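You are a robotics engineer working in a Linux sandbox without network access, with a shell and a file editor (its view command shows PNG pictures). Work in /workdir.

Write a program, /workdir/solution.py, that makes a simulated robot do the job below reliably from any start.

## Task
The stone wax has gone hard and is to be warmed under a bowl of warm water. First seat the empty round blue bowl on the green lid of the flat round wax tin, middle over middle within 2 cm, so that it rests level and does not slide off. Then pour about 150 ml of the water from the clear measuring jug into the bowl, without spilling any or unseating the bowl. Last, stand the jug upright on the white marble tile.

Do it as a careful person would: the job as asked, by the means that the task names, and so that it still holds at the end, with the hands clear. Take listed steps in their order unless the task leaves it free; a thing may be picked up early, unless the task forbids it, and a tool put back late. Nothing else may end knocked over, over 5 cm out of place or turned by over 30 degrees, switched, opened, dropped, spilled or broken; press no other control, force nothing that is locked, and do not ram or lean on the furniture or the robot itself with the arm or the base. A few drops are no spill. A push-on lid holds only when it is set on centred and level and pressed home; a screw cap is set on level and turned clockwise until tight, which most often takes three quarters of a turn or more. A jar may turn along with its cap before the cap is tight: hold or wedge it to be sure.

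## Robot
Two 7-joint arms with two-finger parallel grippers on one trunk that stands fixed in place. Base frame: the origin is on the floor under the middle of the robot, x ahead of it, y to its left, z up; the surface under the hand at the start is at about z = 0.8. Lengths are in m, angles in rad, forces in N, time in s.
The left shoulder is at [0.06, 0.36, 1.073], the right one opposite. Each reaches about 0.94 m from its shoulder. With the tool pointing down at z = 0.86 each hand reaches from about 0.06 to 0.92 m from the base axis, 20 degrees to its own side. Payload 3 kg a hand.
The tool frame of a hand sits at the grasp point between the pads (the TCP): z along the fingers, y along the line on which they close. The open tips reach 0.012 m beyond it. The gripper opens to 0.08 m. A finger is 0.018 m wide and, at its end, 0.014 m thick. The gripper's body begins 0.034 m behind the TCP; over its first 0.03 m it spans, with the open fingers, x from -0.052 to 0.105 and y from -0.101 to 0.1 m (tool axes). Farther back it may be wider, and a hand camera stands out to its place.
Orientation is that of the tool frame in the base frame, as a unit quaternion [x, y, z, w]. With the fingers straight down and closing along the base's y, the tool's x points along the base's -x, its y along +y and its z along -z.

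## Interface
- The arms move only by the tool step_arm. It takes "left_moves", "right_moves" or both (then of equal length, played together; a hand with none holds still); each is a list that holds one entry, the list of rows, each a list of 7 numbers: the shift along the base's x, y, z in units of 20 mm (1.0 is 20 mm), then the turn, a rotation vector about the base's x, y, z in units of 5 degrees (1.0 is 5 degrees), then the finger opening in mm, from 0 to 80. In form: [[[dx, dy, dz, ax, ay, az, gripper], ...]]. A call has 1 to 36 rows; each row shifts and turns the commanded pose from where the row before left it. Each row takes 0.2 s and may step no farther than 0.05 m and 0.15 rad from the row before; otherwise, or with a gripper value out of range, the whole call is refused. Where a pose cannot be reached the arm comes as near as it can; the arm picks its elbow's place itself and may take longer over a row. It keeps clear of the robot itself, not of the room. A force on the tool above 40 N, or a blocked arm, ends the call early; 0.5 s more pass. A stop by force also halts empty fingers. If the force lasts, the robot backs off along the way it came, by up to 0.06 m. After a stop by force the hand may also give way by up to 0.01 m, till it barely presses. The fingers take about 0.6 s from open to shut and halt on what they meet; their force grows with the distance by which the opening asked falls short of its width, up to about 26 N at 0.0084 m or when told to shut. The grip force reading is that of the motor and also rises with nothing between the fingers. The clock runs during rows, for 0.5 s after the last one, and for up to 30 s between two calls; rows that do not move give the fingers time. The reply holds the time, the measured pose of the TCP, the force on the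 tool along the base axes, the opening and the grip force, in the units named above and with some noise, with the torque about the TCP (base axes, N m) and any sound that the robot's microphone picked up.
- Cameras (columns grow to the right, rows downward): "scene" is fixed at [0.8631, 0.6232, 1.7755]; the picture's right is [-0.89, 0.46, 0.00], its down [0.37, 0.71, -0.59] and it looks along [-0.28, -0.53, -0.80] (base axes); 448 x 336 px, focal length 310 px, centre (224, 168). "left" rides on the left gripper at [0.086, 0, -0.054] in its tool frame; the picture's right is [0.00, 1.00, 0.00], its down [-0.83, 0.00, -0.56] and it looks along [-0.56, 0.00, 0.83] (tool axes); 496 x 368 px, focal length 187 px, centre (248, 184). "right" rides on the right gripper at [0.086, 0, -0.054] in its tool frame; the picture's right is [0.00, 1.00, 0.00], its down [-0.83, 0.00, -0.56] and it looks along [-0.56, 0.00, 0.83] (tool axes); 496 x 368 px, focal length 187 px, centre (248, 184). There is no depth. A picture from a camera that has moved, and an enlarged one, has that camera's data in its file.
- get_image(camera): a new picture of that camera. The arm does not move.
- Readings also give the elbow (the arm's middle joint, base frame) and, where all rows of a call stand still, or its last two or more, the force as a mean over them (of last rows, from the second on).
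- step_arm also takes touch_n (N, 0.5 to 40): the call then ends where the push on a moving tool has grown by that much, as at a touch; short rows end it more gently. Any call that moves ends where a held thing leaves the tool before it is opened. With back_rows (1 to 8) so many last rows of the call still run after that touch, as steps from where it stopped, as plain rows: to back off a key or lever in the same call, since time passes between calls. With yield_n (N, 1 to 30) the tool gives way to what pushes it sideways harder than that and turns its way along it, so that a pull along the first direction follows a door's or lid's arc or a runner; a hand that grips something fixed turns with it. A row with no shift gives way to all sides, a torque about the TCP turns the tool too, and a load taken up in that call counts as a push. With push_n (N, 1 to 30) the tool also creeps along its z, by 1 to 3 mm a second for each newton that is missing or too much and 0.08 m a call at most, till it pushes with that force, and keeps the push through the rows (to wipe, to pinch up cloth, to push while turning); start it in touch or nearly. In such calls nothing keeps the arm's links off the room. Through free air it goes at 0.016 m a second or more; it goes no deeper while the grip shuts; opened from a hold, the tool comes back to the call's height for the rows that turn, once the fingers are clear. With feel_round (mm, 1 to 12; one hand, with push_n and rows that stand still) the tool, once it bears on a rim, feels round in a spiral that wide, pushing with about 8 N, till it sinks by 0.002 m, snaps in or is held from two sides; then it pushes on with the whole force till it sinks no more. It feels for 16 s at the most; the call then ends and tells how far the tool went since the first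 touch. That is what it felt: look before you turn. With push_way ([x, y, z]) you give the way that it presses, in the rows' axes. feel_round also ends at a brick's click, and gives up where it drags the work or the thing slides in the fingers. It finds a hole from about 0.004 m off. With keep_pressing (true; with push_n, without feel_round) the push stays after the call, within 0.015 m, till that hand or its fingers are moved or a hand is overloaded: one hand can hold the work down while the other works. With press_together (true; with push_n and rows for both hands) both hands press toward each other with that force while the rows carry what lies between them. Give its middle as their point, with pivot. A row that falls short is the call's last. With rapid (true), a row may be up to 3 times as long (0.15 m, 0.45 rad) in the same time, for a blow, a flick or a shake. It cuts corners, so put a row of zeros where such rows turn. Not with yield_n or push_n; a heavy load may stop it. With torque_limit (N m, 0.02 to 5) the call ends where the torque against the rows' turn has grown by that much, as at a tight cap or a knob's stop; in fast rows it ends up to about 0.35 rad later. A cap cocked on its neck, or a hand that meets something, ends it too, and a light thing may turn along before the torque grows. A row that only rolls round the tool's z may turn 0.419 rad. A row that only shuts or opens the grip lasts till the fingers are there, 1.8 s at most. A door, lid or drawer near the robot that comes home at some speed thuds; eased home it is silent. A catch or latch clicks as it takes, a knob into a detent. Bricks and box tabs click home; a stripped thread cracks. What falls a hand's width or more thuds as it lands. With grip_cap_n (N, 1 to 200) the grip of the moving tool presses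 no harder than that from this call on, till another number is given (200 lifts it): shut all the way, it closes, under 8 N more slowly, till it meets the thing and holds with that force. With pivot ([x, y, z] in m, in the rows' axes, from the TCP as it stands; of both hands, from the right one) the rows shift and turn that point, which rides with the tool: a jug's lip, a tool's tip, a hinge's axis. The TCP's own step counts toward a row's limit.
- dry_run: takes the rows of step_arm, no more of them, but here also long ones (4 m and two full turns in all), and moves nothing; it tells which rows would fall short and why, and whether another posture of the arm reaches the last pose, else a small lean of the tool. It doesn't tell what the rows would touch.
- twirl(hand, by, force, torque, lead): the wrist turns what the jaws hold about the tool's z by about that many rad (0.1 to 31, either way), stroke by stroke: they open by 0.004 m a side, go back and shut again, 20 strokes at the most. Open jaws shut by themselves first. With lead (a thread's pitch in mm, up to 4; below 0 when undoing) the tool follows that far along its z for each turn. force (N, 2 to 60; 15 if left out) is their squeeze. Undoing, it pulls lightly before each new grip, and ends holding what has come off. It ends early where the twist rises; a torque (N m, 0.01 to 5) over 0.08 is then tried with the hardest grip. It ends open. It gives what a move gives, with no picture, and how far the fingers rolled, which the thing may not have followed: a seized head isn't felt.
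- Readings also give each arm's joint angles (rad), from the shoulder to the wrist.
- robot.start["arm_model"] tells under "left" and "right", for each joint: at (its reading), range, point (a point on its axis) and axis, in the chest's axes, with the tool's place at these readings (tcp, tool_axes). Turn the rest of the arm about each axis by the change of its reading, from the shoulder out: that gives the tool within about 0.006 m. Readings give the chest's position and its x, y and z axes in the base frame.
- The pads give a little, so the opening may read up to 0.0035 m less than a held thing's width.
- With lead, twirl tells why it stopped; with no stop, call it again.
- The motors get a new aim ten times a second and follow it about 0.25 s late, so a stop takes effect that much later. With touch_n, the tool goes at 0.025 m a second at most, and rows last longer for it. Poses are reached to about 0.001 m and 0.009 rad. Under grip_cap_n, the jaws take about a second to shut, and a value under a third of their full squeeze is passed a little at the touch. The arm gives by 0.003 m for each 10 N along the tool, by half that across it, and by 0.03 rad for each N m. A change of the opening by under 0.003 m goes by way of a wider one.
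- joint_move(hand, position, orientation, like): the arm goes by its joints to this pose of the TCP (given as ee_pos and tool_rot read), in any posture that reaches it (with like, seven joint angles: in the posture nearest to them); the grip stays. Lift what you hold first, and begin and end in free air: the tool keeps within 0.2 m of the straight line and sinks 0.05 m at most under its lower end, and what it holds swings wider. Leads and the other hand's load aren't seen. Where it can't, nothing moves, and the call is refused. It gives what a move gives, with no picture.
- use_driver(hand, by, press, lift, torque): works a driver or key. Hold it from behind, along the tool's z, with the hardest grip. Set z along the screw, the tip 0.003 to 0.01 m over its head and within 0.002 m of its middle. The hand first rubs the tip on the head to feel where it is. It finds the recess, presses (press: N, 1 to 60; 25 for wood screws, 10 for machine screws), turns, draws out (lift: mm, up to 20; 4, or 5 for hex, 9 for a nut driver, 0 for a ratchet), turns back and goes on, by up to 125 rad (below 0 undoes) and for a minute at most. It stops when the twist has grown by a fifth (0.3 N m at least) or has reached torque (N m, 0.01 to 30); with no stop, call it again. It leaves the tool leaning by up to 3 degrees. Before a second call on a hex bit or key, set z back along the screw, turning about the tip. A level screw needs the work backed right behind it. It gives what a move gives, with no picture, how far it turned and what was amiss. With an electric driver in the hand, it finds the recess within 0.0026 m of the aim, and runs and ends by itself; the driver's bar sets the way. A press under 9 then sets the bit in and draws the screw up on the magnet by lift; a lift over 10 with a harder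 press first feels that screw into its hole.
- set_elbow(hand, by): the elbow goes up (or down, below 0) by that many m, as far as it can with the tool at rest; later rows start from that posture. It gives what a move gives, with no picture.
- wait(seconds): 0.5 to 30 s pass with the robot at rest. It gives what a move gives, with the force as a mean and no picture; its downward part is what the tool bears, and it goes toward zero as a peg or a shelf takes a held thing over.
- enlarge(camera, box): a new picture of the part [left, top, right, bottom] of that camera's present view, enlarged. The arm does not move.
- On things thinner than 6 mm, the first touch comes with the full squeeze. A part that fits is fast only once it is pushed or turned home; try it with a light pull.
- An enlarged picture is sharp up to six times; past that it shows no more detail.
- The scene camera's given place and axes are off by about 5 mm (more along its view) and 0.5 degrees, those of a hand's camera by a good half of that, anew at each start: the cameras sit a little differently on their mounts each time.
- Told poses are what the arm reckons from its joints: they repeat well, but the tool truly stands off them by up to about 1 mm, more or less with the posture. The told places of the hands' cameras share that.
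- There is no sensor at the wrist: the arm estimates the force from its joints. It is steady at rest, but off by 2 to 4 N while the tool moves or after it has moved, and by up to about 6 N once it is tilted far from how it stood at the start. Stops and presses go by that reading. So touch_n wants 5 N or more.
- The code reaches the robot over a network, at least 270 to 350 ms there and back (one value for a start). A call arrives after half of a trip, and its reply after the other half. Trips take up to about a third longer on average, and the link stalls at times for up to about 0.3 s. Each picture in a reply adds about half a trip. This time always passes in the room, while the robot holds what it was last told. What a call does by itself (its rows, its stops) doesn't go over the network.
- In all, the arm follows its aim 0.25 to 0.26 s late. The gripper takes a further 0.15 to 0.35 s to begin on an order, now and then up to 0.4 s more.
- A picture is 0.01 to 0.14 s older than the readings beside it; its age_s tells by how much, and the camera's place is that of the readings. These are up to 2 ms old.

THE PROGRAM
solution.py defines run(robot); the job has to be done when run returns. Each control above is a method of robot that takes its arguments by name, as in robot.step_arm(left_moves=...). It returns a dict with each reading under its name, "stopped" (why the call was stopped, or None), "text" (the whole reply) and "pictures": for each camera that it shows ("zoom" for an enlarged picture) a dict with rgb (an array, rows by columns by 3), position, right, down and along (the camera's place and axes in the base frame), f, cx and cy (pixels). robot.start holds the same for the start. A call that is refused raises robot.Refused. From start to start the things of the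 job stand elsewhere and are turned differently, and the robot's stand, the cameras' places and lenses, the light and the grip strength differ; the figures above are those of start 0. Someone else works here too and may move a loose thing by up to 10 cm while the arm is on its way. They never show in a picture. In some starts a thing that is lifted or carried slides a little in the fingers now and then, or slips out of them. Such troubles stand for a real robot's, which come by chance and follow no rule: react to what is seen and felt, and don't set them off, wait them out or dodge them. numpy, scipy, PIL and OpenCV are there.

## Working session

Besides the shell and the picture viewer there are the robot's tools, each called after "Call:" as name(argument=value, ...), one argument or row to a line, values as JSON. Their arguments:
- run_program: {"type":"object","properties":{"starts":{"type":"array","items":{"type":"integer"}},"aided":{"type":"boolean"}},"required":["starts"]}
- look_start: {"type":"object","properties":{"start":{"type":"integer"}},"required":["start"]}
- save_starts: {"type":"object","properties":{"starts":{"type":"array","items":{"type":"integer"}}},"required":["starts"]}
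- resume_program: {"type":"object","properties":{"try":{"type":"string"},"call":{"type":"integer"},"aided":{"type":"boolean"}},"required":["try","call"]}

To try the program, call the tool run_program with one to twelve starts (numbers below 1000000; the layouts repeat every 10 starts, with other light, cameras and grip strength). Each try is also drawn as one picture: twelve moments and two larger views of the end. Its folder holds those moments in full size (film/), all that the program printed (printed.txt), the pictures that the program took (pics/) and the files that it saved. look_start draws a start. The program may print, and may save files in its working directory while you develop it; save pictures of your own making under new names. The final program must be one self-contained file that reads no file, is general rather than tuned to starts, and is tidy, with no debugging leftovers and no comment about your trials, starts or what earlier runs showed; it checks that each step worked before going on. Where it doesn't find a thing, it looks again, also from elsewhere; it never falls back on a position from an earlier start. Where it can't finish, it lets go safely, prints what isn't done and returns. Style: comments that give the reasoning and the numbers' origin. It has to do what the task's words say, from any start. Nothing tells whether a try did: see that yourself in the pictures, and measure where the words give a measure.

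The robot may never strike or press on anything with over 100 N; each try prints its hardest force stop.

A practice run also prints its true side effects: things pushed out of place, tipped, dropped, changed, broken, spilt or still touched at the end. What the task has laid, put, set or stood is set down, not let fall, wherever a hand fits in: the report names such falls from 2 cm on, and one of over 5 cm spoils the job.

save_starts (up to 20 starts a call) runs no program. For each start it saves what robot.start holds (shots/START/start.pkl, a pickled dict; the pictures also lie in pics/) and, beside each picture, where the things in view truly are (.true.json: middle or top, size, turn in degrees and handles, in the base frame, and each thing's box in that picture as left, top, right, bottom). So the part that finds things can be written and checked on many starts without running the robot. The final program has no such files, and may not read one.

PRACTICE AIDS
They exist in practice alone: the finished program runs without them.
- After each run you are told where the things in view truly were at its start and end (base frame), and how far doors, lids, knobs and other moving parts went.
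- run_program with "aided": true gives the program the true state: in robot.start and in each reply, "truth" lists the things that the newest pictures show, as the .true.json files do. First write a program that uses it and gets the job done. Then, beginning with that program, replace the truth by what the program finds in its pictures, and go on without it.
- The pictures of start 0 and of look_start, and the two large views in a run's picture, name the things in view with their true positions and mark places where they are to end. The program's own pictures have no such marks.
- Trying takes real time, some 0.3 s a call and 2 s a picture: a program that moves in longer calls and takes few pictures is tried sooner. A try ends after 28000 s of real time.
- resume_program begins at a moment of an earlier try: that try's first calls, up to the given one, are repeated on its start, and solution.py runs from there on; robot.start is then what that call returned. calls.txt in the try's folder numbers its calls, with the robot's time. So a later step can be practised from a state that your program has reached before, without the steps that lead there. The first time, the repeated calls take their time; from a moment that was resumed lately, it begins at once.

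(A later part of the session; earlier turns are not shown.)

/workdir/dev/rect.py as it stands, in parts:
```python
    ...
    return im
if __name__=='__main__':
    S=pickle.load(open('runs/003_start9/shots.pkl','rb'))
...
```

View /workdir/dev/m.png

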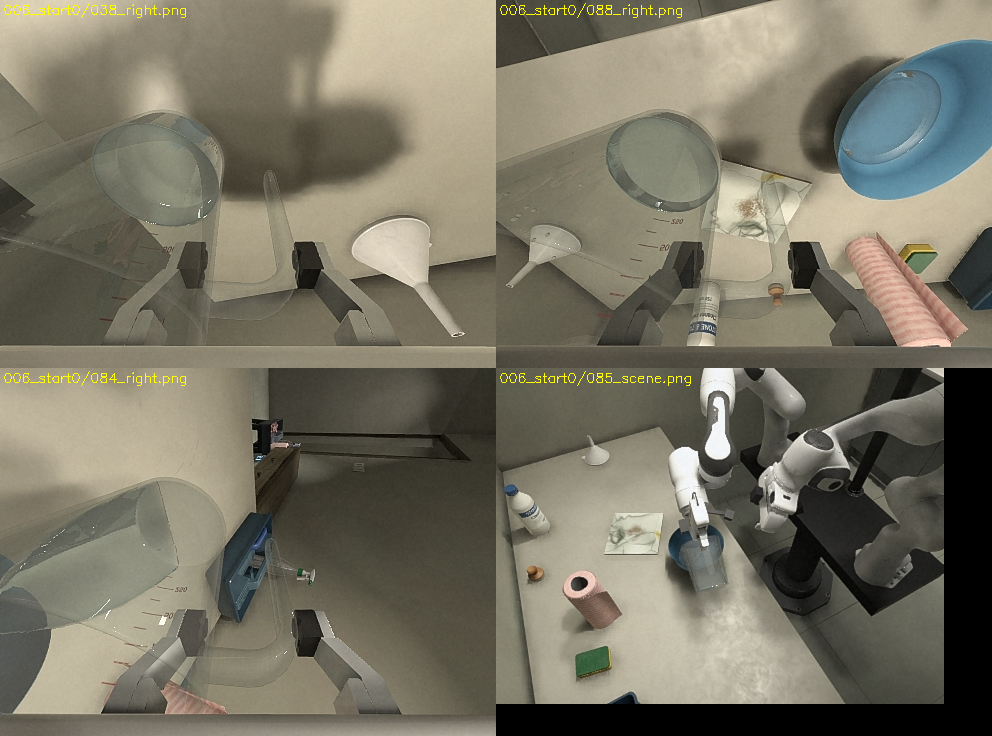

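```bash
cd /workdir; cat > dev/collect.py <<'E'
import numpy as np, pickle, cv2
from scipy.spatial.transform import Rotation as Rot
np.set_printoptions(precision=4,suppress=True)
D=np.radians; UP=np.array([0,0,1.]); DOWN=np.diag([-1.,1.,-1.]); EYE=np.array([.086,0,-.054])
def heading(a): return np.array([np.cos(a),np.sin(a),0.])
def bearing(v): return np.arctan2(v[1],v[0])
def rot(v): return Rot.from_rotvec(v).as_matrix()
def axes(pose): return rot([pose[4],pose[5],0])@rot(UP*pose[3])@DOWN
def make_pose(p,R,near):
    w=np.cross(-UP,R[:,2]); s=np.linalg.norm(w); lean=w/max(s,1e-9)*np.arctan2(s,-R[2,2])
    yaw=bearing((rot(-lean)@R@DOWN)[:,0])
    return np.r_[p,near+(yaw-near+np.pi)%(2*np.pi)-np.pi,lean[:2]]
LOG=[]
class Hand:
    def __init__(s,robot,side):
        s.robot=robot; s.side=side; s.sign=1 if side=='left' else -1; s.shoulder=np.array([.06,.36*s.sign,1.073])
        s.reply=robot.start; s.opening=80; s.pose=np.zeros(6); s.pose=s.measured()
    def measured(s): return make_pose(s.reply[s.side+'_ee_pos'],Rot.from_quat(s.reply[s.side+'_tool_rot']).as_matrix(),s.pose[3])
    def rows(s,way,step,turn):
        rows=[]; a=s.pose
        for b in way:
            n=int(max(1,np.ceil(np.linalg.norm((b-a)[:3])/step),np.ceil((abs(b[3]-a[3])+np.linalg.norm((b-a)[4:]))/turn)))
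            ps=np.linspace(a,b,n+1)
            for p,q in zip(ps,ps[1:]):
                rows.append([*map(float,np.r_[(q-p)[:3]/.02,np.degrees(Rot.from_matrix(axes(q)@axes(p).T).as_rotvec())/5]),s.opening])
            a=b
        return rows
    def can(s,way):
        t=s.robot.dry_run(**{s.side+'_moves':[s.rows(way,.5,1.)]})['text']
        if 'every row' not in t: print('dry',t)
        return 'every row is in reach' in t
    def move(s,*way,step=.045,turn=.14,**kw):
        rows=s.rows(way,step,turn); s.pose=np.array(way[-1])
        for k in range(0,len(rows),36):
            s.reply=s.robot.step_arm(**{s.side+'_moves':[rows[k:k+36]]},**kw)
            if s.reply['stopped']:
                print('stopped',s.reply['stopped'][:150]); s.pose=s.measured(); return False
        return True
    def jaws(s,g):
        s.opening=g; s.reply=s.robot.step_arm(**{s.side+'_moves':[[[0,0,0,0,0,0,g]]*2]}); return s.reply[s.side+'_width']
    def yaws(s,yaw,p,margin=.35):
        az=bearing(p-s.shoulder); lo,hi=(-3.648,2.077) if s.side=='left' else (-2.077,3.648)
        return sorted([y for y in yaw+2*np.pi*np.arange(-2,3) if lo+margin<y-az<hi-margin],key=lambda y:abs(y-s.pose[3]))
    def view(s,target,az,elev,dist,lean=0.):
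        eye=target+dist*(-heading(az)*np.cos(elev)+UP*np.sin(elev))
        pose=np.r_[0,0,0,az,(np.cross(heading(az),UP)*lean)[:2]]
        pose[:3]=eye-axes(pose)@EYE; return pose
def truth(rep): return {x['name']:x for x in rep['truth']}
KNOWN={}
def snap(robot,cam,tag,tgt=None,half=.1):
    r=robot.get_image(camera=cam); c=r['pictures'][cam]; T=truth(r); KNOWN.update(T)
    e=dict(tag=tag,cam=cam,pic=c,truth=dict(KNOWN),rep={k:v for k,v in r.items() if k not in('pictures','truth','text')})
    if tgt is not None:
        d=tgt-c['position']; z=d@c['along']; u=c['cx']+c['f']*(d@c['right'])/z; v=c['cy']+c['f']*(d@c['down'])/z; h=half*c['f']/z
        box=[int(max(0,u-h*1.35)),int(max(0,v-h)),int(min(c['rgb'].shape[1],u+h*1.35)),int(min(c['rgb'].shape[0],v+h))]
        e['zoom']=robot.enlarge(camera=cam,box=box)['pictures']['zoom']
    LOG.append(e); pickle.dump(LOG,open('log.pkl','wb'))
    print(tag,r['clock'],' | '.join(f"{n.split()[-1]} {KNOWN[n]['centre']} {KNOWN[n]['yaw']:.0f} t{KNOWN[n]['tilt']}" for n in ('water bowl','wax tin lid','measuring jug','marble floor tile') if n in KNOWN),r['left_width'],r['right_width'])
def at(n,z): return np.r_[KNOWN[n]['centre'][:2],z]
def up(pose,h): return pose+np.r_[0,0,h,0,0,0]
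def run(robot):
    L=Hand(robot,'left'); A=Hand(robot,'right'); KNOWN.update(truth(robot.start))
    L.move(np.array([.56,.28,1.22,0,0,0])); A.move(np.array([.56,-.28,1.22,0,0,0]))
    snap(robot,'left','surveyL'); snap(robot,'right','surveyR')
    j=at('measuring jug',.9)
    A.move(A.view(j,bearing(j-A.shoulder),D(80),.27,D(-15))); snap(robot,'right','jugtop',j,.115)
    # bowl
    def bowl_grip(b,yaw):
        e=heading(yaw+np.pi/2)
        return np.r_[b+e*.089+UP*(.081-.02),yaw,(np.cross(UP,e)*D(14))[:2]]
    for attempt in range(3):
        for k in range(3):
            b=at('water bowl',.8); g=bowl_grip(b,bearing(b-L.shoulder)+np.pi/2)
            pre=g-np.r_[axes(g)[:,2]*.09,0,0,0]
            L.move(up(pre,.08),pre); snap(robot,'left','bowlpre')
            if np.linalg.norm(at('water bowl',.8)-b)<.005: break
        L.opening=50; L.move(g,touch_n=8); print('w',L.jaws(0))
        ok=L.move(up(g,.05),step=.012); snap(robot,'left','bowllift')
        if L.reply['left_width']>.0015:
            t=at('wax tin lid',.831)
            A.move(A.view(t,D(55),D(38),.33,D(15))); snap(robot,'right','tin',t,.08)
            yaw=bearing(t-L.shoulder)+np.pi/2; side=b-t; side[2]=0; side/=np.linalg.norm(side)
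            ok=L.move(bowl_grip(t+side*.11+UP*.02,yaw),step=.025); snap(robot,'right','tinnear',t,.13)
            t=at('wax tin lid',.831)
            ok=ok and L.move(bowl_grip(t+UP*.02,yaw),step=.025); snap(robot,'right','tinunder',t+UP*.04,.1); snap(robot,'left','bowlheld')
            if ok and L.reply['left_width']>.0015: break
        L.jaws(80); L.move(up(L.pose,.12)); snap(robot,'left','bowllost')
    L.move(up(L.pose,-.035),step=.003,touch_n=5); L.jaws(40)
    L.move(L.pose-np.r_[axes(L.pose)[:,2]*.09,0,0,0],step=.02); snap(robot,'left','bowlafter')
    L.move(np.array([.5,.36,1.15,0,0,0])); snap(robot,'right','seated',t+UP*.04,.1)
    A.move(up(A.pose,.12))
    def jug_grip(ax,h,s,yaw): return np.r_[ax+heading(h)*.075+UP*.115,yaw,0,0]
    for attempt in range(3):
        for k in range(3):
            j=at('measuring jug',.9)
            A.move(A.view(j,bearing(j-A.shoulder),D(80),.27,D(-15))); snap(robot,'right','jugtop',j,.115)
            j=at('measuring jug',.8); h=D(KNOWN['measuring jug']['yaw']); ax=j-.0125*heading(h)
            opts=[(abs(y-A.pose[3]),s,y) for s in (1,-1) for y in A.yaws(h-s*np.pi/2,ax)]
            _,s,yaw=min(opts); g=jug_grip(ax,h,s,yaw); A.can([up(g,.16),g])
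            A.move(up(g,.16),up(g,.11)); snap(robot,'right','jugpre',j+UP*.09,.115)
            if np.linalg.norm(at('measuring jug',.8)-j)<.005: break
        A.opening=68; A.move(up(g,.05)); A.move(g,touch_n=8); print('w',A.jaws(0)); snap(robot,'right','jugshut')
        ok=A.move(up(g,.025),step=.01); snap(robot,'right','juglift')
        if ok and A.reply['right_width']>.03:
            t=at('marble floor tile',.809); h2=bearing(A.shoulder-t); yaw2=A.yaws(h2-s*np.pi/2,t)[0]
            g2=jug_grip(t,h2,s,yaw2)
            while np.linalg.norm((g2-np.r_[A.shoulder,0,0,0])[:2])>.79: g2[:3]+=heading(h2)*.005
            mid=np.r_[.55,-.35,1.06,yaw2,0,0]
            way=[up(g,.14),mid,up(g2,.03)]; A.can(way)
            ok=A.move(way[0],way[1],step=.025,turn=.1); snap(robot,'right','jugheld'); snap(robot,'scene','jugheld',t,.2)
            ok=ok and A.move(way[2],step=.025); snap(robot,'right','jugover')
            if ok and A.reply['right_width']>.03: break
        A.jaws(80); A.move(up(A.pose,.15)); snap(robot,'right','juglost')
    A.move(up(A.pose,-.05),step=.003,touch_n=5); print(A.pose); A.jaws(68); A.move(up(A.pose,.11),step=.02); snap(robot,'right','jugafter')
E
python3 - <<'E'
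import re
s=open('/workdir/dev/collect.py').read()
exec(s)
e=heading(0.3); p=np.r_[0,0,0,0.3-np.pi/2,(np.cross(UP,e)*D(14))[:2]]; print(axes(p)[:,2],axes(p)[:,1],e)
p=np.r_[0,0,0,0,(np.cross(heading(0),UP)*D(15))[:2]]; print(axes(p)[:,2], make_pose(p[:3],axes(p),0),p)
E
cp dev/collect.py solution.py
```

```text
[-0.2311 -0.0715 -0.9703] [ 0.927   0.2867 -0.2419] [0.9553 0.2955 0.    ]
[ 0.2588  0.     -0.9659] [ 0.      0.      0.      0.      0.     -0.2618] [ 0.      0.      0.      0.      0.     -0.2618]
```

Call:
run_program(
  starts=[21,23,29],
  aided=true,
)

```text
start 21: the program crashed; ended at 3 s after 3 calls; force stops 0; side effects: none; picture: runs/007_start21/film.png
truly, at the start (base frame, m): water bowl middle [0.656, 0.454, 0.84], turned 10.0 degrees; wax tin lid middle [0.65, 0.124, 0.825], turned -90.0 degrees; measuring jug middle [0.515, -0.345, 0.872], turned -42.0 degrees; marble floor tile middle [0.825, -0.367, 0.804], turned 99.0 degrees; stone wax tin middle [0.65, 0.124, 0.814], turned -90.0 degrees
truly, at the end (base frame, m): water bowl middle [0.656, 0.454, 0.84], turned 10.0 degrees; wax tin lid middle [0.65, 0.124, 0.825], turned -90.0 degrees; measuring jug middle [0.515, -0.345, 0.872], turned -42.0 degrees; marble floor tile middle [0.825, -0.367, 0.804], turned 99.0 degrees; stone wax tin middle [0.65, 0.124, 0.814], turned -90.0 degrees
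Traceback (most recent call last):
  File "solution.py", line 64, in run
    snap(robot,'left','surveyL'); snap(robot,'right','surveyR')
    ~~~~^^^^^^^^^^^^^^^^^^^^^^^^
  File "solution.py", line 58, in snap
    print(tag,r['clock'],' | '.join(f"{n.split()[-1]} {KNOWN[n]['centre']} {KNOWN[n]['yaw']:.0f} t{KNOWN[n]['tilt']}" for n in ('water bowl','wax tin lid','measuring jug','marble floor tile') if n in KNOWN),r['left_width'],r['right_width'])
              ~^^^^^^^^^
KeyError: 'clock'

start 23: the program crashed; ended at 3 s after 3 calls; force stops 0; side effects: none; picture: runs/007_start23/film.png
truly, at the start (base frame, m): water bowl middle [0.828, 0.35, 0.84], turned -124.0 degrees; wax tin lid middle [0.7, -0.048, 0.825], turned -90.0 degrees; measuring jug middle [0.565, -0.452, 0.872], turned -28.0 degrees; marble floor tile middle [0.928, -0.322, 0.804], turned 163.0 degrees
truly, at the end (base frame, m): water bowl middle [0.828, 0.35, 0.84], turned -124.0 degrees; wax tin lid middle [0.7, -0.048, 0.825], turned -90.0 degrees; measuring jug middle [0.565, -0.452, 0.872], turned -28.0 degrees; marble floor tile middle [0.928, -0.322, 0.804], turned 163.0 degrees
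Traceback (most recent call last):
  File "solution.py", line 64, in run
    snap(robot,'left','surveyL'); snap(robot,'right','surveyR')
    ~~~~^^^^^^^^^^^^^^^^^^^^^^^^
  File "solution.py", line 58, in snap
    print(tag,r['clock'],' | '.join(f"{n.split()[-1]} {KNOWN[n]['centre']} {KNOWN[n]['yaw']:.0f} t{KNOWN[n]['tilt']}" for n in ('water bowl','wax tin lid','measuring jug','marble floor tile') if n in KNOWN),r['left_width'],r['right_width'])
              ~^^^^^^^^^
KeyError: 'clock'

start 29: the program crashed; ended at 5 s after 3 calls; force stops 0; side effects: none; picture: runs/007_start29/film.png
truly, at the start (base frame, m): water bowl middle [0.79, 0.457, 0.84], turned 165.0 degrees; wax tin lid middle [0.695, 0.0, 0.825], turned -90.0 degrees; measuring jug middle [0.611, -0.17, 0.872], turned 95.0 degrees; marble floor tile middle [0.887, -0.172, 0.804], turned 152.0 degrees; stone wax tin middle [0.695, 0.0, 0.814], turned -90.0 degrees
truly, at the end (base frame, m): water bowl middle [0.79, 0.457, 0.84], turned 165.0 degrees; wax tin lid middle [0.695, 0.0, 0.825], turned -90.0 degrees; measuring jug middle [0.611, -0.17, 0.872], turned 95.0 degrees; marble floor tile middle [0.887, -0.172, 0.804], turned 152.0 degrees
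Traceback (most recent call last):
  File "solution.py", line 64, in run
    snap(robot,'left','surveyL'); snap(robot,'right','surveyR')
    ~~~~^^^^^^^^^^^^^^^^^^^^^^^^
  File "solution.py", line 58, in snap
    print(tag,r['clock'],' | '.join(f"{n.split()[-1]} {KNOWN[n]['centre']} {KNOWN[n]['yaw']:.0f} t{KNOWN[n]['tilt']}" for n in ('water bowl','wax tin lid','measuring jug','marble floor tile') if n in KNOWN),r['left_width'],r['right_width'])
              ~^^^^^^^^^
KeyError: 'clock'
```

```bash
ls /workdir/runs
```

```text
002_start0
003_start9
004_start0
005_start0
006_start0
007_start21
007_start23
007_start29
```

```bash
cd /workdir; python3 - <<'E'
s=open('dev/collect.py').read()
s=s.replace("KNOWN={}\n","KNOWN={}; LAST={}\n")
s=s.replace("    e=dict(tag=tag","    r={**LAST['L'].reply,**{k:v for k,v in LAST['A'].reply.items() if k.startswith('right')}}\n    e=dict(tag=tag")
s=s.replace("KNOWN.update(truth(robot.start))","KNOWN.update(truth(robot.start)); LAST.update(L=L,A=A)")
s=s.replace("print(tag,r['clock'],","print(tag,")
open('dev/collect.py','w').write(s)
E
cp dev/collect.py solution.py
```

```text
(no output)
```

Call:
run_program(
  starts=[21,23,29],
  aided=true,
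)

```text
start 21: the program ran to its end; ended at 78 s after 55 calls; force stops 0; side effects: none; picture: runs/008_start21/film.png
truly, at the start (base frame, m): water bowl middle [0.656, 0.454, 0.84], turned 10.0 degrees; wax tin lid middle [0.65, 0.124, 0.825], turned -90.0 degrees; measuring jug middle [0.515, -0.345, 0.872], turned -42.0 degrees; marble floor tile middle [0.825, -0.367, 0.804], turned 99.0 degrees; stone wax tin middle [0.65, 0.124, 0.814], turned -90.0 degrees
truly, at the end (base frame, m): water bowl middle [0.647, 0.126, 0.872], turned -21.0 degrees; measuring jug middle [0.809, -0.366, 0.881], turned 179.0 degrees; marble floor tile middle [0.825, -0.367, 0.804], turned 99.0 degrees; refill bottle cap middle [1.1, -0.42, 1.018], turned -100.0 degrees; stone cleaner refill bottle middle [1.1, -0.42, 0.911], turned -100.0 degrees; funnel middle [0.8, -0.75, 0.862], turned -30.0 degrees
 99 t0 0.0046 0.0799
tinnear bowl [0.65, 0.236, 0.887] -20 t3 | lid [0.65, 0.124, 0.825] -90 t0 | jug [0.515, -0.345, 0.872] -42 t0 | tile [0.825, -0.367, 0.804] 99 t0 0.0046 0.0799
tinunder bowl [0.647, 0.125, 0.887] -21 t2 | lid [0.65, 0.124, 0.825] -90 t0 | jug [0.515, -0.345, 0.872] -42 t0 | tile [0.825, -0.367, 0.804] 99 t0 0.0046 0.0799
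bowlheld bowl [0.648, 0.126, 0.887] -21 t2 | lid [0.65, 0.124, 0.825] -90 t0 | jug [0.515, -0.345, 0.872] -42 t0 | tile [0.825, -0.367, 0.804] 99 t0 0.0046 0.0799
stopped stopped in row 7 (left hand): the force on the tool changed by as much as was asked; the commanded pose now lies on the row's line, as far along as th
bowlafter bowl [0.647, 0.126, 0.872] -21 t0 | lid [0.65, 0.124, 0.825] -90 t0 | jug [0.515, -0.345, 0.872] -42 t0 | tile [0.825, -0.367, 0.804] 99 t0 0.0397 0.0799
seated bowl [0.647, 0.126, 0.872] -21 t0 | lid [0.65, 0.124, 0.825] -90 t0 | jug [0.515, -0.345, 0.872] -42 t0 | tile [0.825, -0.367, 0.804] 99 t0 0.0397 0.0799
jugtop bowl [0.647, 0.126, 0.872] -21 t0 | lid [0.65, 0.124, 0.825] -90 t0 | jug [0.515, -0.345, 0.872] -42 t0 | tile [0.825, -0.367, 0.804] 99 t0 0.0397 0.0799
jugpre bowl [0.647, 0.126, 0.872] -21 t0 | lid [0.65, 0.124, 0.825] -90 t0 | jug [0.515, -0.345, 0.872] -42 t0 | tile [0.825, -0.367, 0.804] 99 t0 0.0397 0.0799
w 0.0483
jugshut bowl [0.647, 0.126, 0.872] -21 t0 | lid [0.65, 0.124, 0.825] -90 t0 | jug [0.515, -0.345, 0.872] -42 t0 | tile [0.825, -0.367, 0.804] 99 t0 0.0397 0.0483
juglift bowl [0.647, 0.126, 0.872] -21 t0 | lid [0.65, 0.124, 0.825] -90 t0 | jug [0.516, -0.346, 0.895] -42 t1 | tile [0.825, -0.367, 0.804] 99 t0 0.0397 0.0481
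jugheld bowl [0.647, 0.126, 0.872] -21 t0 | lid [0.65, 0.124, 0.825] -90 t0 | jug [0.61, -0.35, 1.014] 179 t2 | tile [0.825, -0.367, 0.804] 99 t0 0.0397 0.0478
jugheld bowl [0.647, 0.126, 0.872] -21 t0 | lid [0.65, 0.124, 0.825] -90 t0 | jug [0.61, -0.35, 1.014] 179 t2 | tile [0.825, -0.367, 0.804] 99 t0 0.0397 0.0478
jugover bowl [0.647, 0.126, 0.872] -21 t0 | lid [0.65, 0.124, 0.825] -90 t0 | jug [0.81, -0.367, 0.908] 179 t2 | tile [0.825, -0.367, 0.804] 99 t0 0.0397 0.0478
stopped stopped in row 11 (right hand): the force on the tool changed by as much as was asked; the commanded pose now lies on the row's line, as far along as 
[ 0.7492 -0.3649  0.928  -1.5863 -0.     -0.0028]
jugafter bowl [0.647, 0.126, 0.872] -21 t0 | lid [0.65, 0.124, 0.825] -90 t0 | jug [0.809, -0.366, 0.881] 179 t0 | tile [0.825, -0.367, 0.804] 99 t0 0.0397 0.0678

start 23: the program ran to its end; ended at 84 s after 55 calls; force stops 0; side effects: none; picture: runs/008_start23/film.png
truly, at the start (base frame, m): water bowl middle [0.828, 0.35, 0.84], turned -124.0 degrees; wax tin lid middle [0.7, -0.048, 0.825], turned -90.0 degrees; measuring jug middle [0.565, -0.452, 0.872], turned -28.0 degrees; marble floor tile middle [0.928, -0.322, 0.804], turned 163.0 degrees
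truly, at the end (base frame, m): water bowl middle [0.703, -0.038, 0.872], turned -148.0 degrees; measuring jug middle [0.907, -0.321, 0.881], turned -178.0 degrees; marble floor tile middle [0.928, -0.322, 0.804], turned 163.0 degrees; refill bottle cap middle [1.15, -0.42, 1.018], turned -100.0 degrees; stone cleaner refill bottle middle [1.15, -0.42, 0.911], turned -100.0 degrees; wipe on the roll middle [1.003, 0.041, 0.908], its own corners [[1.05, 0.02, 0.801], [1.052, 0.021, 1.012], [1.012, 0.092, 1.015], [1.016, 0.092, 0.803]], 3% lying open; wax applicator middle [1.19, -0.2, 0.827], turned -90.0 degrees; started roll of wipes middle [1.02, 0.05, 0.91], turned -90.0 degrees
nnear bowl [0.736, 0.067, 0.889] -148 t2 | lid [0.7, -0.048, 0.825] -90 t0 | jug [0.565, -0.452, 0.872] -28 t0 | tile [0.928, -0.322, 0.804] 163 t0 0.003 0.0799
tinunder bowl [0.702, -0.038, 0.889] -148 t2 | lid [0.7, -0.048, 0.825] -90 t0 | jug [0.565, -0.452, 0.872] -28 t0 | tile [0.928, -0.322, 0.804] 163 t0 0.003 0.0799
bowlheld bowl [0.702, -0.038, 0.889] -148 t2 | lid [0.7, -0.048, 0.825] -90 t0 | jug [0.565, -0.452, 0.872] -28 t0 | tile [0.928, -0.322, 0.804] 163 t0 0.003 0.0799
stopped stopped in row 9 (left hand): the force on the tool changed by as much as was asked; the commanded pose now lies on the row's line, as far along as th
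bowlafter bowl [0.703, -0.038, 0.872] -148 t0 | lid [0.7, -0.048, 0.825] -90 t0 | jug [0.565, -0.452, 0.872] -28 t0 | tile [0.928, -0.322, 0.804] 163 t0 0.04 0.0799
seated bowl [0.703, -0.038, 0.872] -148 t0 | lid [0.7, -0.048, 0.825] -90 t0 | jug [0.565, -0.452, 0.872] -28 t0 | tile [0.928, -0.322, 0.804] 163 t0 0.04 0.0799
jugtop bowl [0.703, -0.038, 0.872] -148 t0 | lid [0.7, -0.048, 0.825] -90 t0 | jug [0.565, -0.452, 0.872] -28 t0 | tile [0.928, -0.322, 0.804] 163 t0 0.04 0.0799
jugpre bowl [0.703, -0.038, 0.872] -148 t0 | lid [0.7, -0.048, 0.825] -90 t0 | jug [0.565, -0.452, 0.872] -28 t0 | tile [0.928, -0.322, 0.804] 163 t0 0.04 0.0799
w 0.0485
jugshut bowl [0.703, -0.038, 0.872] -148 t0 | lid [0.7, -0.048, 0.825] -90 t0 | jug [0.565, -0.452, 0.872] -28 t0 | tile [0.928, -0.322, 0.804] 163 t0 0.04 0.0485
juglift bowl [0.703, -0.038, 0.872] -148 t0 | lid [0.7, -0.048, 0.825] -90 t0 | jug [0.566, -0.453, 0.894] -28 t2 | tile [0.928, -0.322, 0.804] 163 t0 0.04 0.0481
jugheld bowl [0.703, -0.038, 0.872] -148 t0 | lid [0.7, -0.048, 0.825] -90 t0 | jug [0.61, -0.346, 1.014] -178 t2 | tile [0.928, -0.322, 0.804] 163 t0 0.04 0.0481
jugheld bowl [0.703, -0.038, 0.872] -148 t0 | lid [0.7, -0.048, 0.825] -90 t0 | jug [0.61, -0.346, 1.014] -178 t2 | tile [0.928, -0.322, 0.804] 163 t0 0.04 0.0481
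jugover bowl [0.703, -0.038, 0.872] -148 t0 | lid [0.7, -0.048, 0.825] -90 t0 | jug [0.908, -0.322, 0.908] -178 t2 | tile [0.928, -0.322, 0.804] 163 t0 0.04 0.0481
stopped stopped in row 11 (right hand): the force on the tool changed by as much as was asked; the commanded pose now lies on the row's line, as far along as 
[ 0.8477 -0.3244  0.9281 -1.5284  0.0003 -0.0141]
jugafter bowl [0.703, -0.038, 0.872] -148 t0 | lid [0.7, -0.048, 0.825] -90 t0 | jug [0.907, -0.321, 0.881] -178 t0 | tile [0.928, -0.322, 0.804] 163 t0 0.04 0.0681

start 29: the program ran to its end; ended at 82 s after 55 calls; force stops 0; side effects: none; picture: runs/008_start29/film.png
truly, at the start (base frame, m): water bowl middle [0.79, 0.457, 0.84], turned 165.0 degrees; wax tin lid middle [0.695, 0.0, 0.825], turned -90.0 degrees; measuring jug middle [0.611, -0.17, 0.872], turned 95.0 degrees; marble floor tile middle [0.887, -0.172, 0.804], turned 152.0 degrees; stone wax tin middle [0.695, 0.0, 0.814], turned -90.0 degrees
truly, at the end (base frame, m): water bowl middle [0.694, 0.006, 0.872], turned 132.0 degrees; wax tin lid middle [0.695, 0.0, 0.825], turned -90.0 degrees; measuring jug middle [0.872, -0.176, 0.881], turned -166.0 degrees; marble floor tile middle [0.887, -0.172, 0.804], turned 152.0 degrees; wipe on the roll middle [0.953, 0.041, 0.908], its own corners [[1.0, 0.02, 0.801], [1.002, 0.021, 1.012], [0.962, 0.092, 1.015], [0.966, 0.092, 0.803]], 3% lying open; started roll of wipes middle [0.97, 0.05, 0.91], turned -90.0 degrees; stone wax tin middle [0.695, 0.0, 0.814], turned -90.0 degrees; wipe on the roll middle [0.979, 0.074, 0.906], its own corners [[0.913, 0.078, 0.8], [0.91, 0.101, 1.011], [1.002, 0.022, 1.012], [1.001, 0.02, 0.801]], 5% lying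 open; refill bottle cap middle [1.1, -0.42, 1.018], turned -100.0 degrees; wax applicator middle [1.14, -0.2, 0.827], turned -90.0 degrees; stone cleaner refill bottle middle [1.1, -0.42, 0.911], turned -100.0 degrees
172, 0.804] 152 t0 0.004 0.0799
tinnear bowl [0.717, 0.114, 0.888] 132 t3 | lid [0.695, 0.0, 0.825] -90 t0 | jug [0.611, -0.17, 0.872] 95 t0 | tile [0.887, -0.172, 0.804] 152 t0 0.004 0.0799
tinunder bowl [0.694, 0.006, 0.888] 132 t2 | lid [0.695, 0.0, 0.825] -90 t0 | jug [0.611, -0.17, 0.872] 95 t0 | tile [0.887, -0.172, 0.804] 152 t0 0.004 0.0799
bowlheld bowl [0.694, 0.006, 0.888] 132 t2 | lid [0.695, 0.0, 0.825] -90 t0 | jug [0.611, -0.17, 0.872] 95 t0 | tile [0.887, -0.172, 0.804] 152 t0 0.004 0.0799
stopped stopped in row 9 (left hand): the force on the tool changed by as much as was asked; the commanded pose now lies on the row's line, as far along as th
bowlafter bowl [0.694, 0.006, 0.872] 132 t0 | lid [0.695, 0.0, 0.825] -90 t0 | jug [0.611, -0.17, 0.872] 95 t0 | tile [0.887, -0.172, 0.804] 152 t0 0.0401 0.0799
seated bowl [0.694, 0.006, 0.872] 132 t0 | lid [0.695, 0.0, 0.825] -90 t0 | jug [0.611, -0.17, 0.872] 95 t0 | tile [0.887, -0.172, 0.804] 152 t0 0.0401 0.0799
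jugtop bowl [0.694, 0.006, 0.872] 132 t0 | lid [0.695, 0.0, 0.825] -90 t0 | jug [0.611, -0.17, 0.872] 95 t0 | tile [0.887, -0.172, 0.804] 152 t0 0.0401 0.0799
jugpre bowl [0.694, 0.006, 0.872] 132 t0 | lid [0.695, 0.0, 0.825] -90 t0 | jug [0.611, -0.17, 0.872] 95 t0 | tile [0.887, -0.172, 0.804] 152 t0 0.0401 0.0799
w 0.0484
jugshut bowl [0.694, 0.006, 0.872] 132 t0 | lid [0.695, 0.0, 0.825] -90 t0 | jug [0.611, -0.17, 0.872] 95 t0 | tile [0.887, -0.172, 0.804] 152 t0 0.0401 0.0484
juglift bowl [0.694, 0.006, 0.872] 132 t0 | lid [0.695, 0.0, 0.825] -90 t0 | jug [0.611, -0.169, 0.895] 96 t2 | tile [0.887, -0.172, 0.804] 152 t0 0.0401 0.0481
jugheld bowl [0.694, 0.006, 0.872] 132 t0 | lid [0.695, 0.0, 0.825] -90 t0 | jug [0.609, -0.338, 1.015] -167 t1 | tile [0.887, -0.172, 0.804] 152 t0 0.0401 0.0481
jugheld bowl [0.694, 0.006, 0.872] 132 t0 | lid [0.695, 0.0, 0.825] -90 t0 | jug [0.609, -0.337, 1.016] -166 t1 | tile [0.887, -0.172, 0.804] 152 t0 0.0401 0.0481
jugover bowl [0.694, 0.006, 0.872] 132 t0 | lid [0.695, 0.0, 0.825] -90 t0 | jug [0.873, -0.176, 0.909] -166 t1 | tile [0.887, -0.172, 0.804] 152 t0 0.0401 0.0481
stopped stopped in row 12 (right hand): the force on the tool changed by as much as was asked; the commanded pose now lies on the row's line, as far along as 
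[ 0.8129 -0.1899  0.9265  1.7962 -0.0072 -0.0122]
jugafter bowl [0.694, 0.006, 0.872] 132 t0 | lid [0.695, 0.0, 0.825] -90 t0 | jug [0.872, -0.176, 0.881] -166 t0 | tile [0.887, -0.172, 0.804] 152 t0 0.0401 0.068
```

```bash
ls /workdir/runs | tail -3
```

```text
008_start21
008_start23
008_start29
```

```bash
cd /workdir; cat > dev/showlog.py <<'E'
import sys,pickle,cv2,numpy as np
def tilev(ims,cols,out='dev/m.png'):
    h=max(i.shape[0] for i in ims); w=max(i.shape[1] for i in ims)
    o=[cv2.copyMakeBorder(i,0,h-i.shape[0],0,w-i.shape[1],cv2.BORDER_CONSTANT) for i in ims]
    while len(o)%cols: o.append(o[0]*0)
    cv2.imwrite(out,np.vstack([np.hstack(o[k:k+cols]) for k in range(0,len(o),cols)]))
if __name__=='__main__':
    L=pickle.load(open(sys.argv[1]+'/log.pkl','rb')); ims=[]
    for e in L:
        if len(sys.argv)>2 and e['tag'] not in sys.argv[2:]: continue
        im=e.get('zoom',e['pic'])['rgb'][:,:,::-1].copy(); cv2.putText(im,e['tag'],(3,14),0,.5,(0,255,255),1); ims.append(im)
    tilev(ims,4)
E
python3 dev/showlog.py runs/008_start29
```

```text
(no output)
```

View /workdir/dev/m.png

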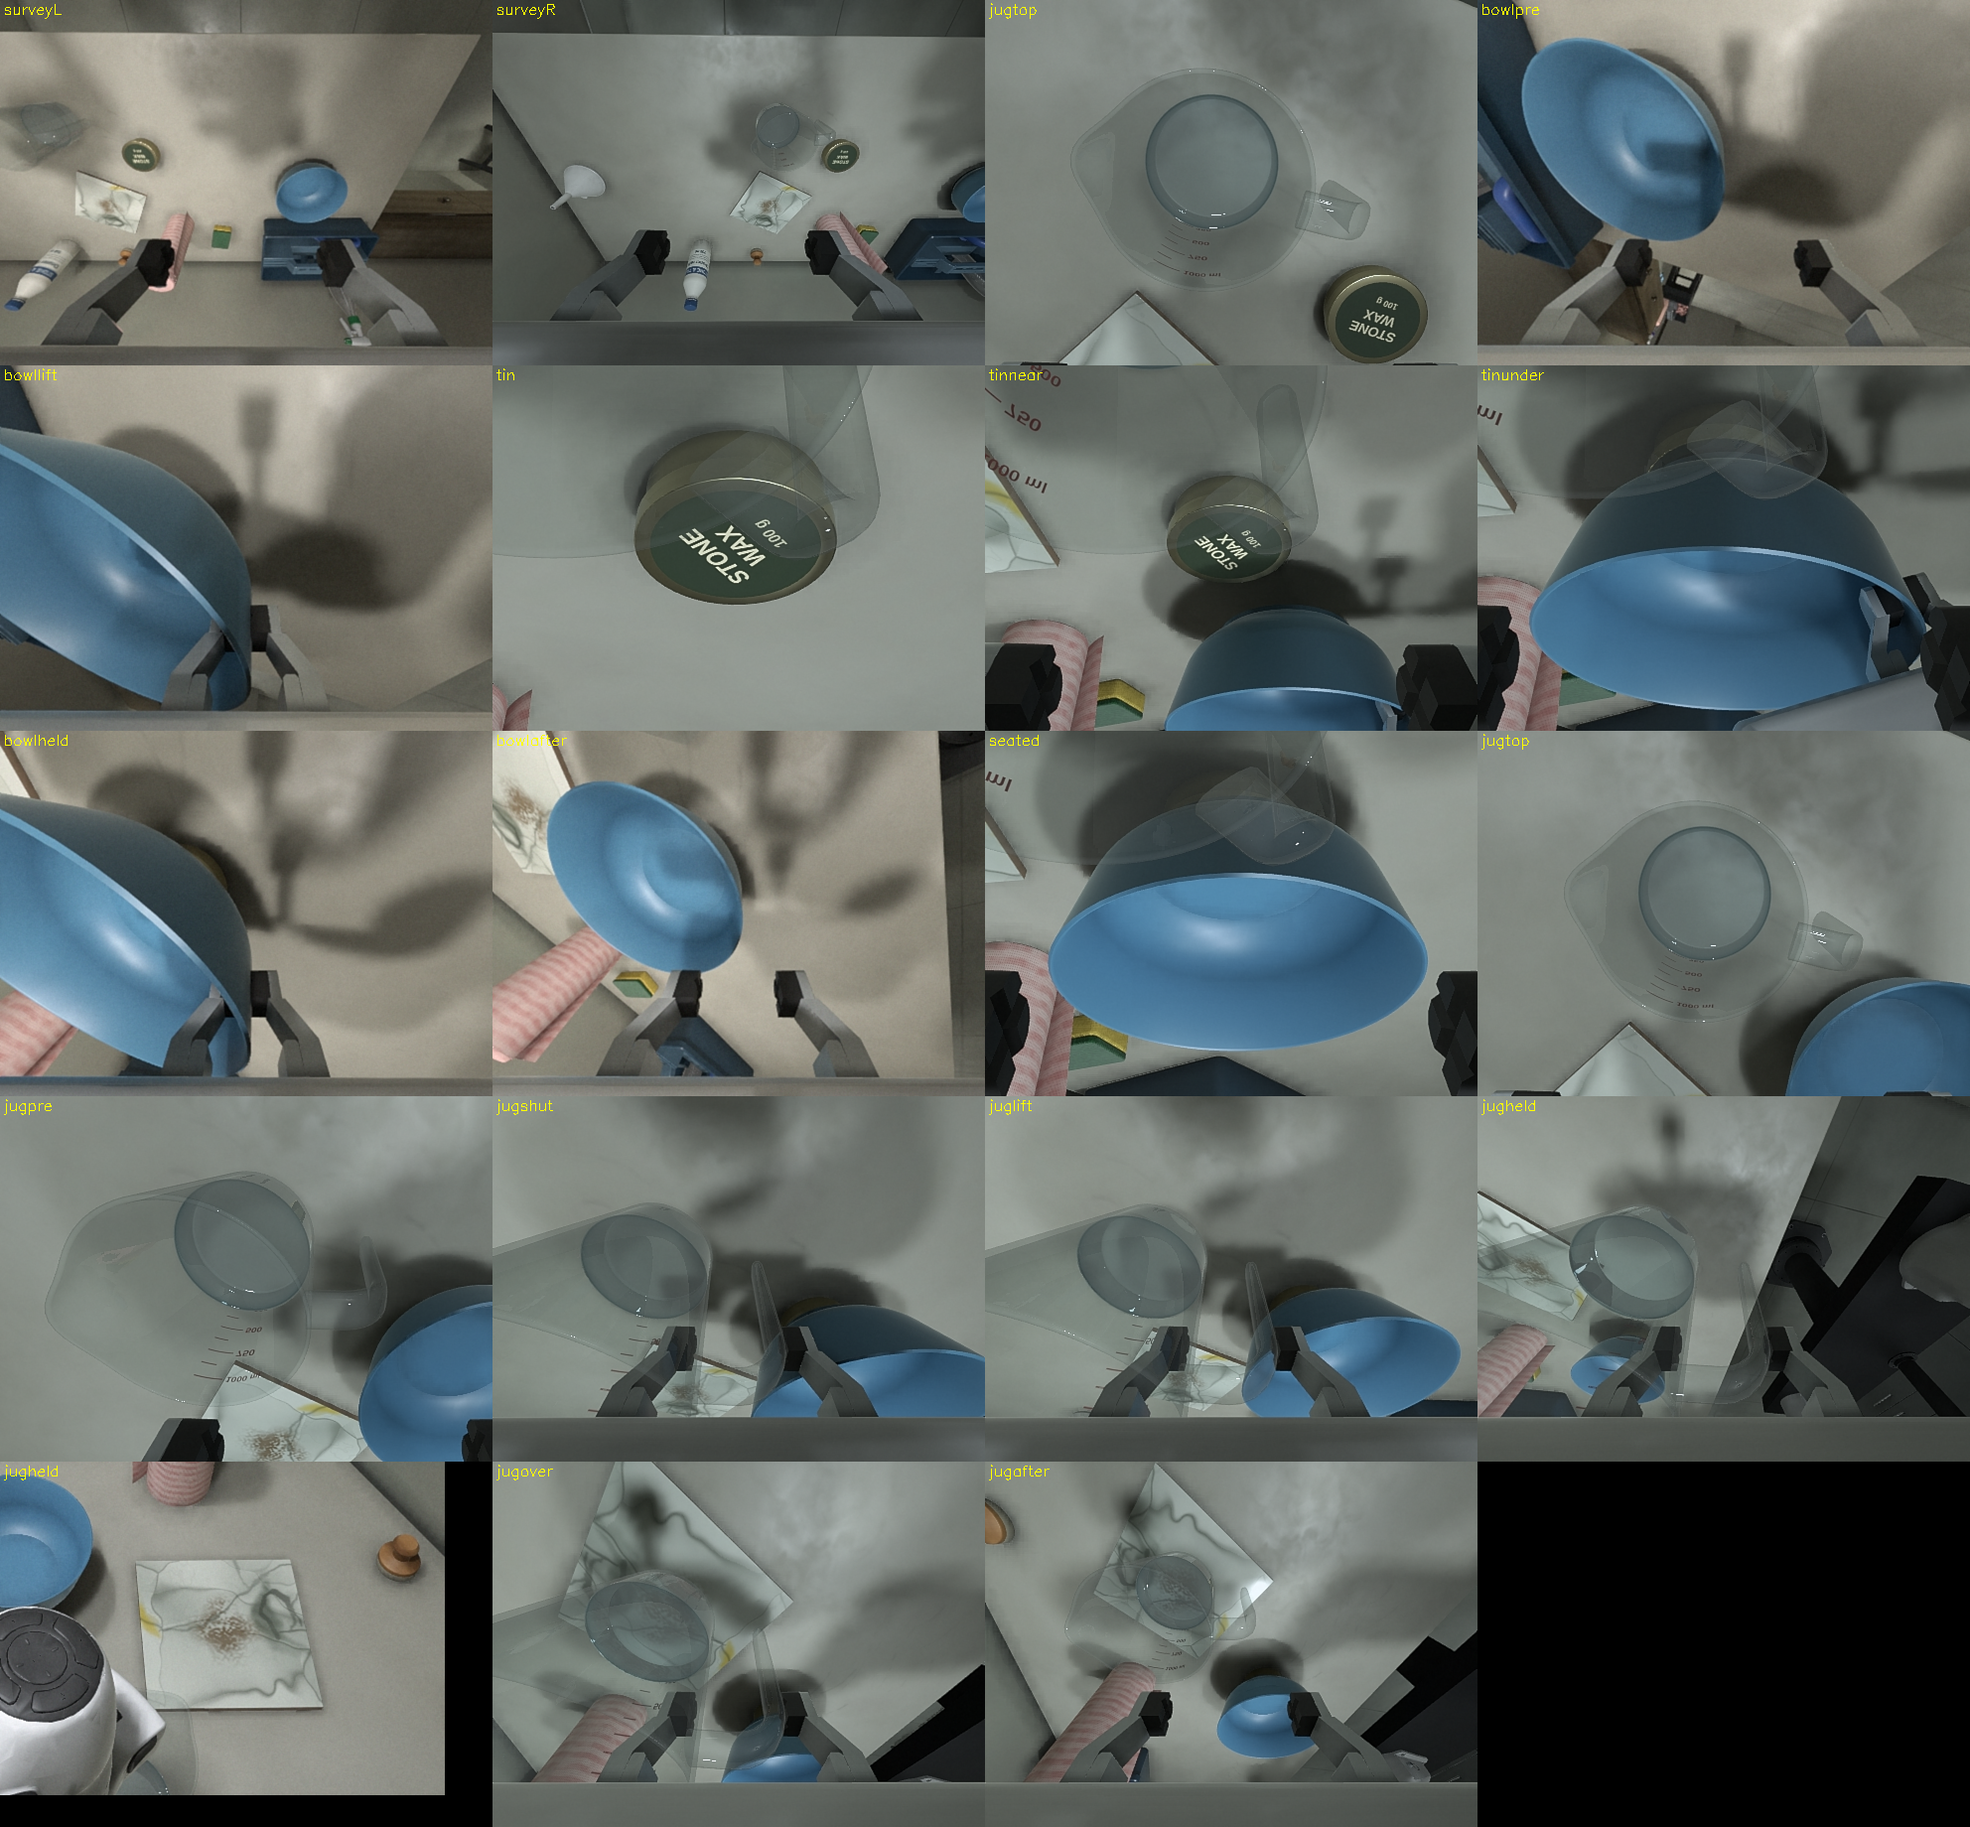

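```bash
cd /workdir; python3 - <<'E'
s=open('dev/collect.py').read()
s=s.replace("LOG=[]\n","LOG=[]\nimport builtins\ndef print(*a): builtins.print(*a,file=open('out.txt','a'))\n")
s=s.replace("A.view(t,D(55),D(38),.33,D(15))","A.view(t,D(25),D(36),.33,D(15))")
open('dev/collect.py','w').write(s)
E
cp dev/collect.py solution.py
```

```text
(no output)
```

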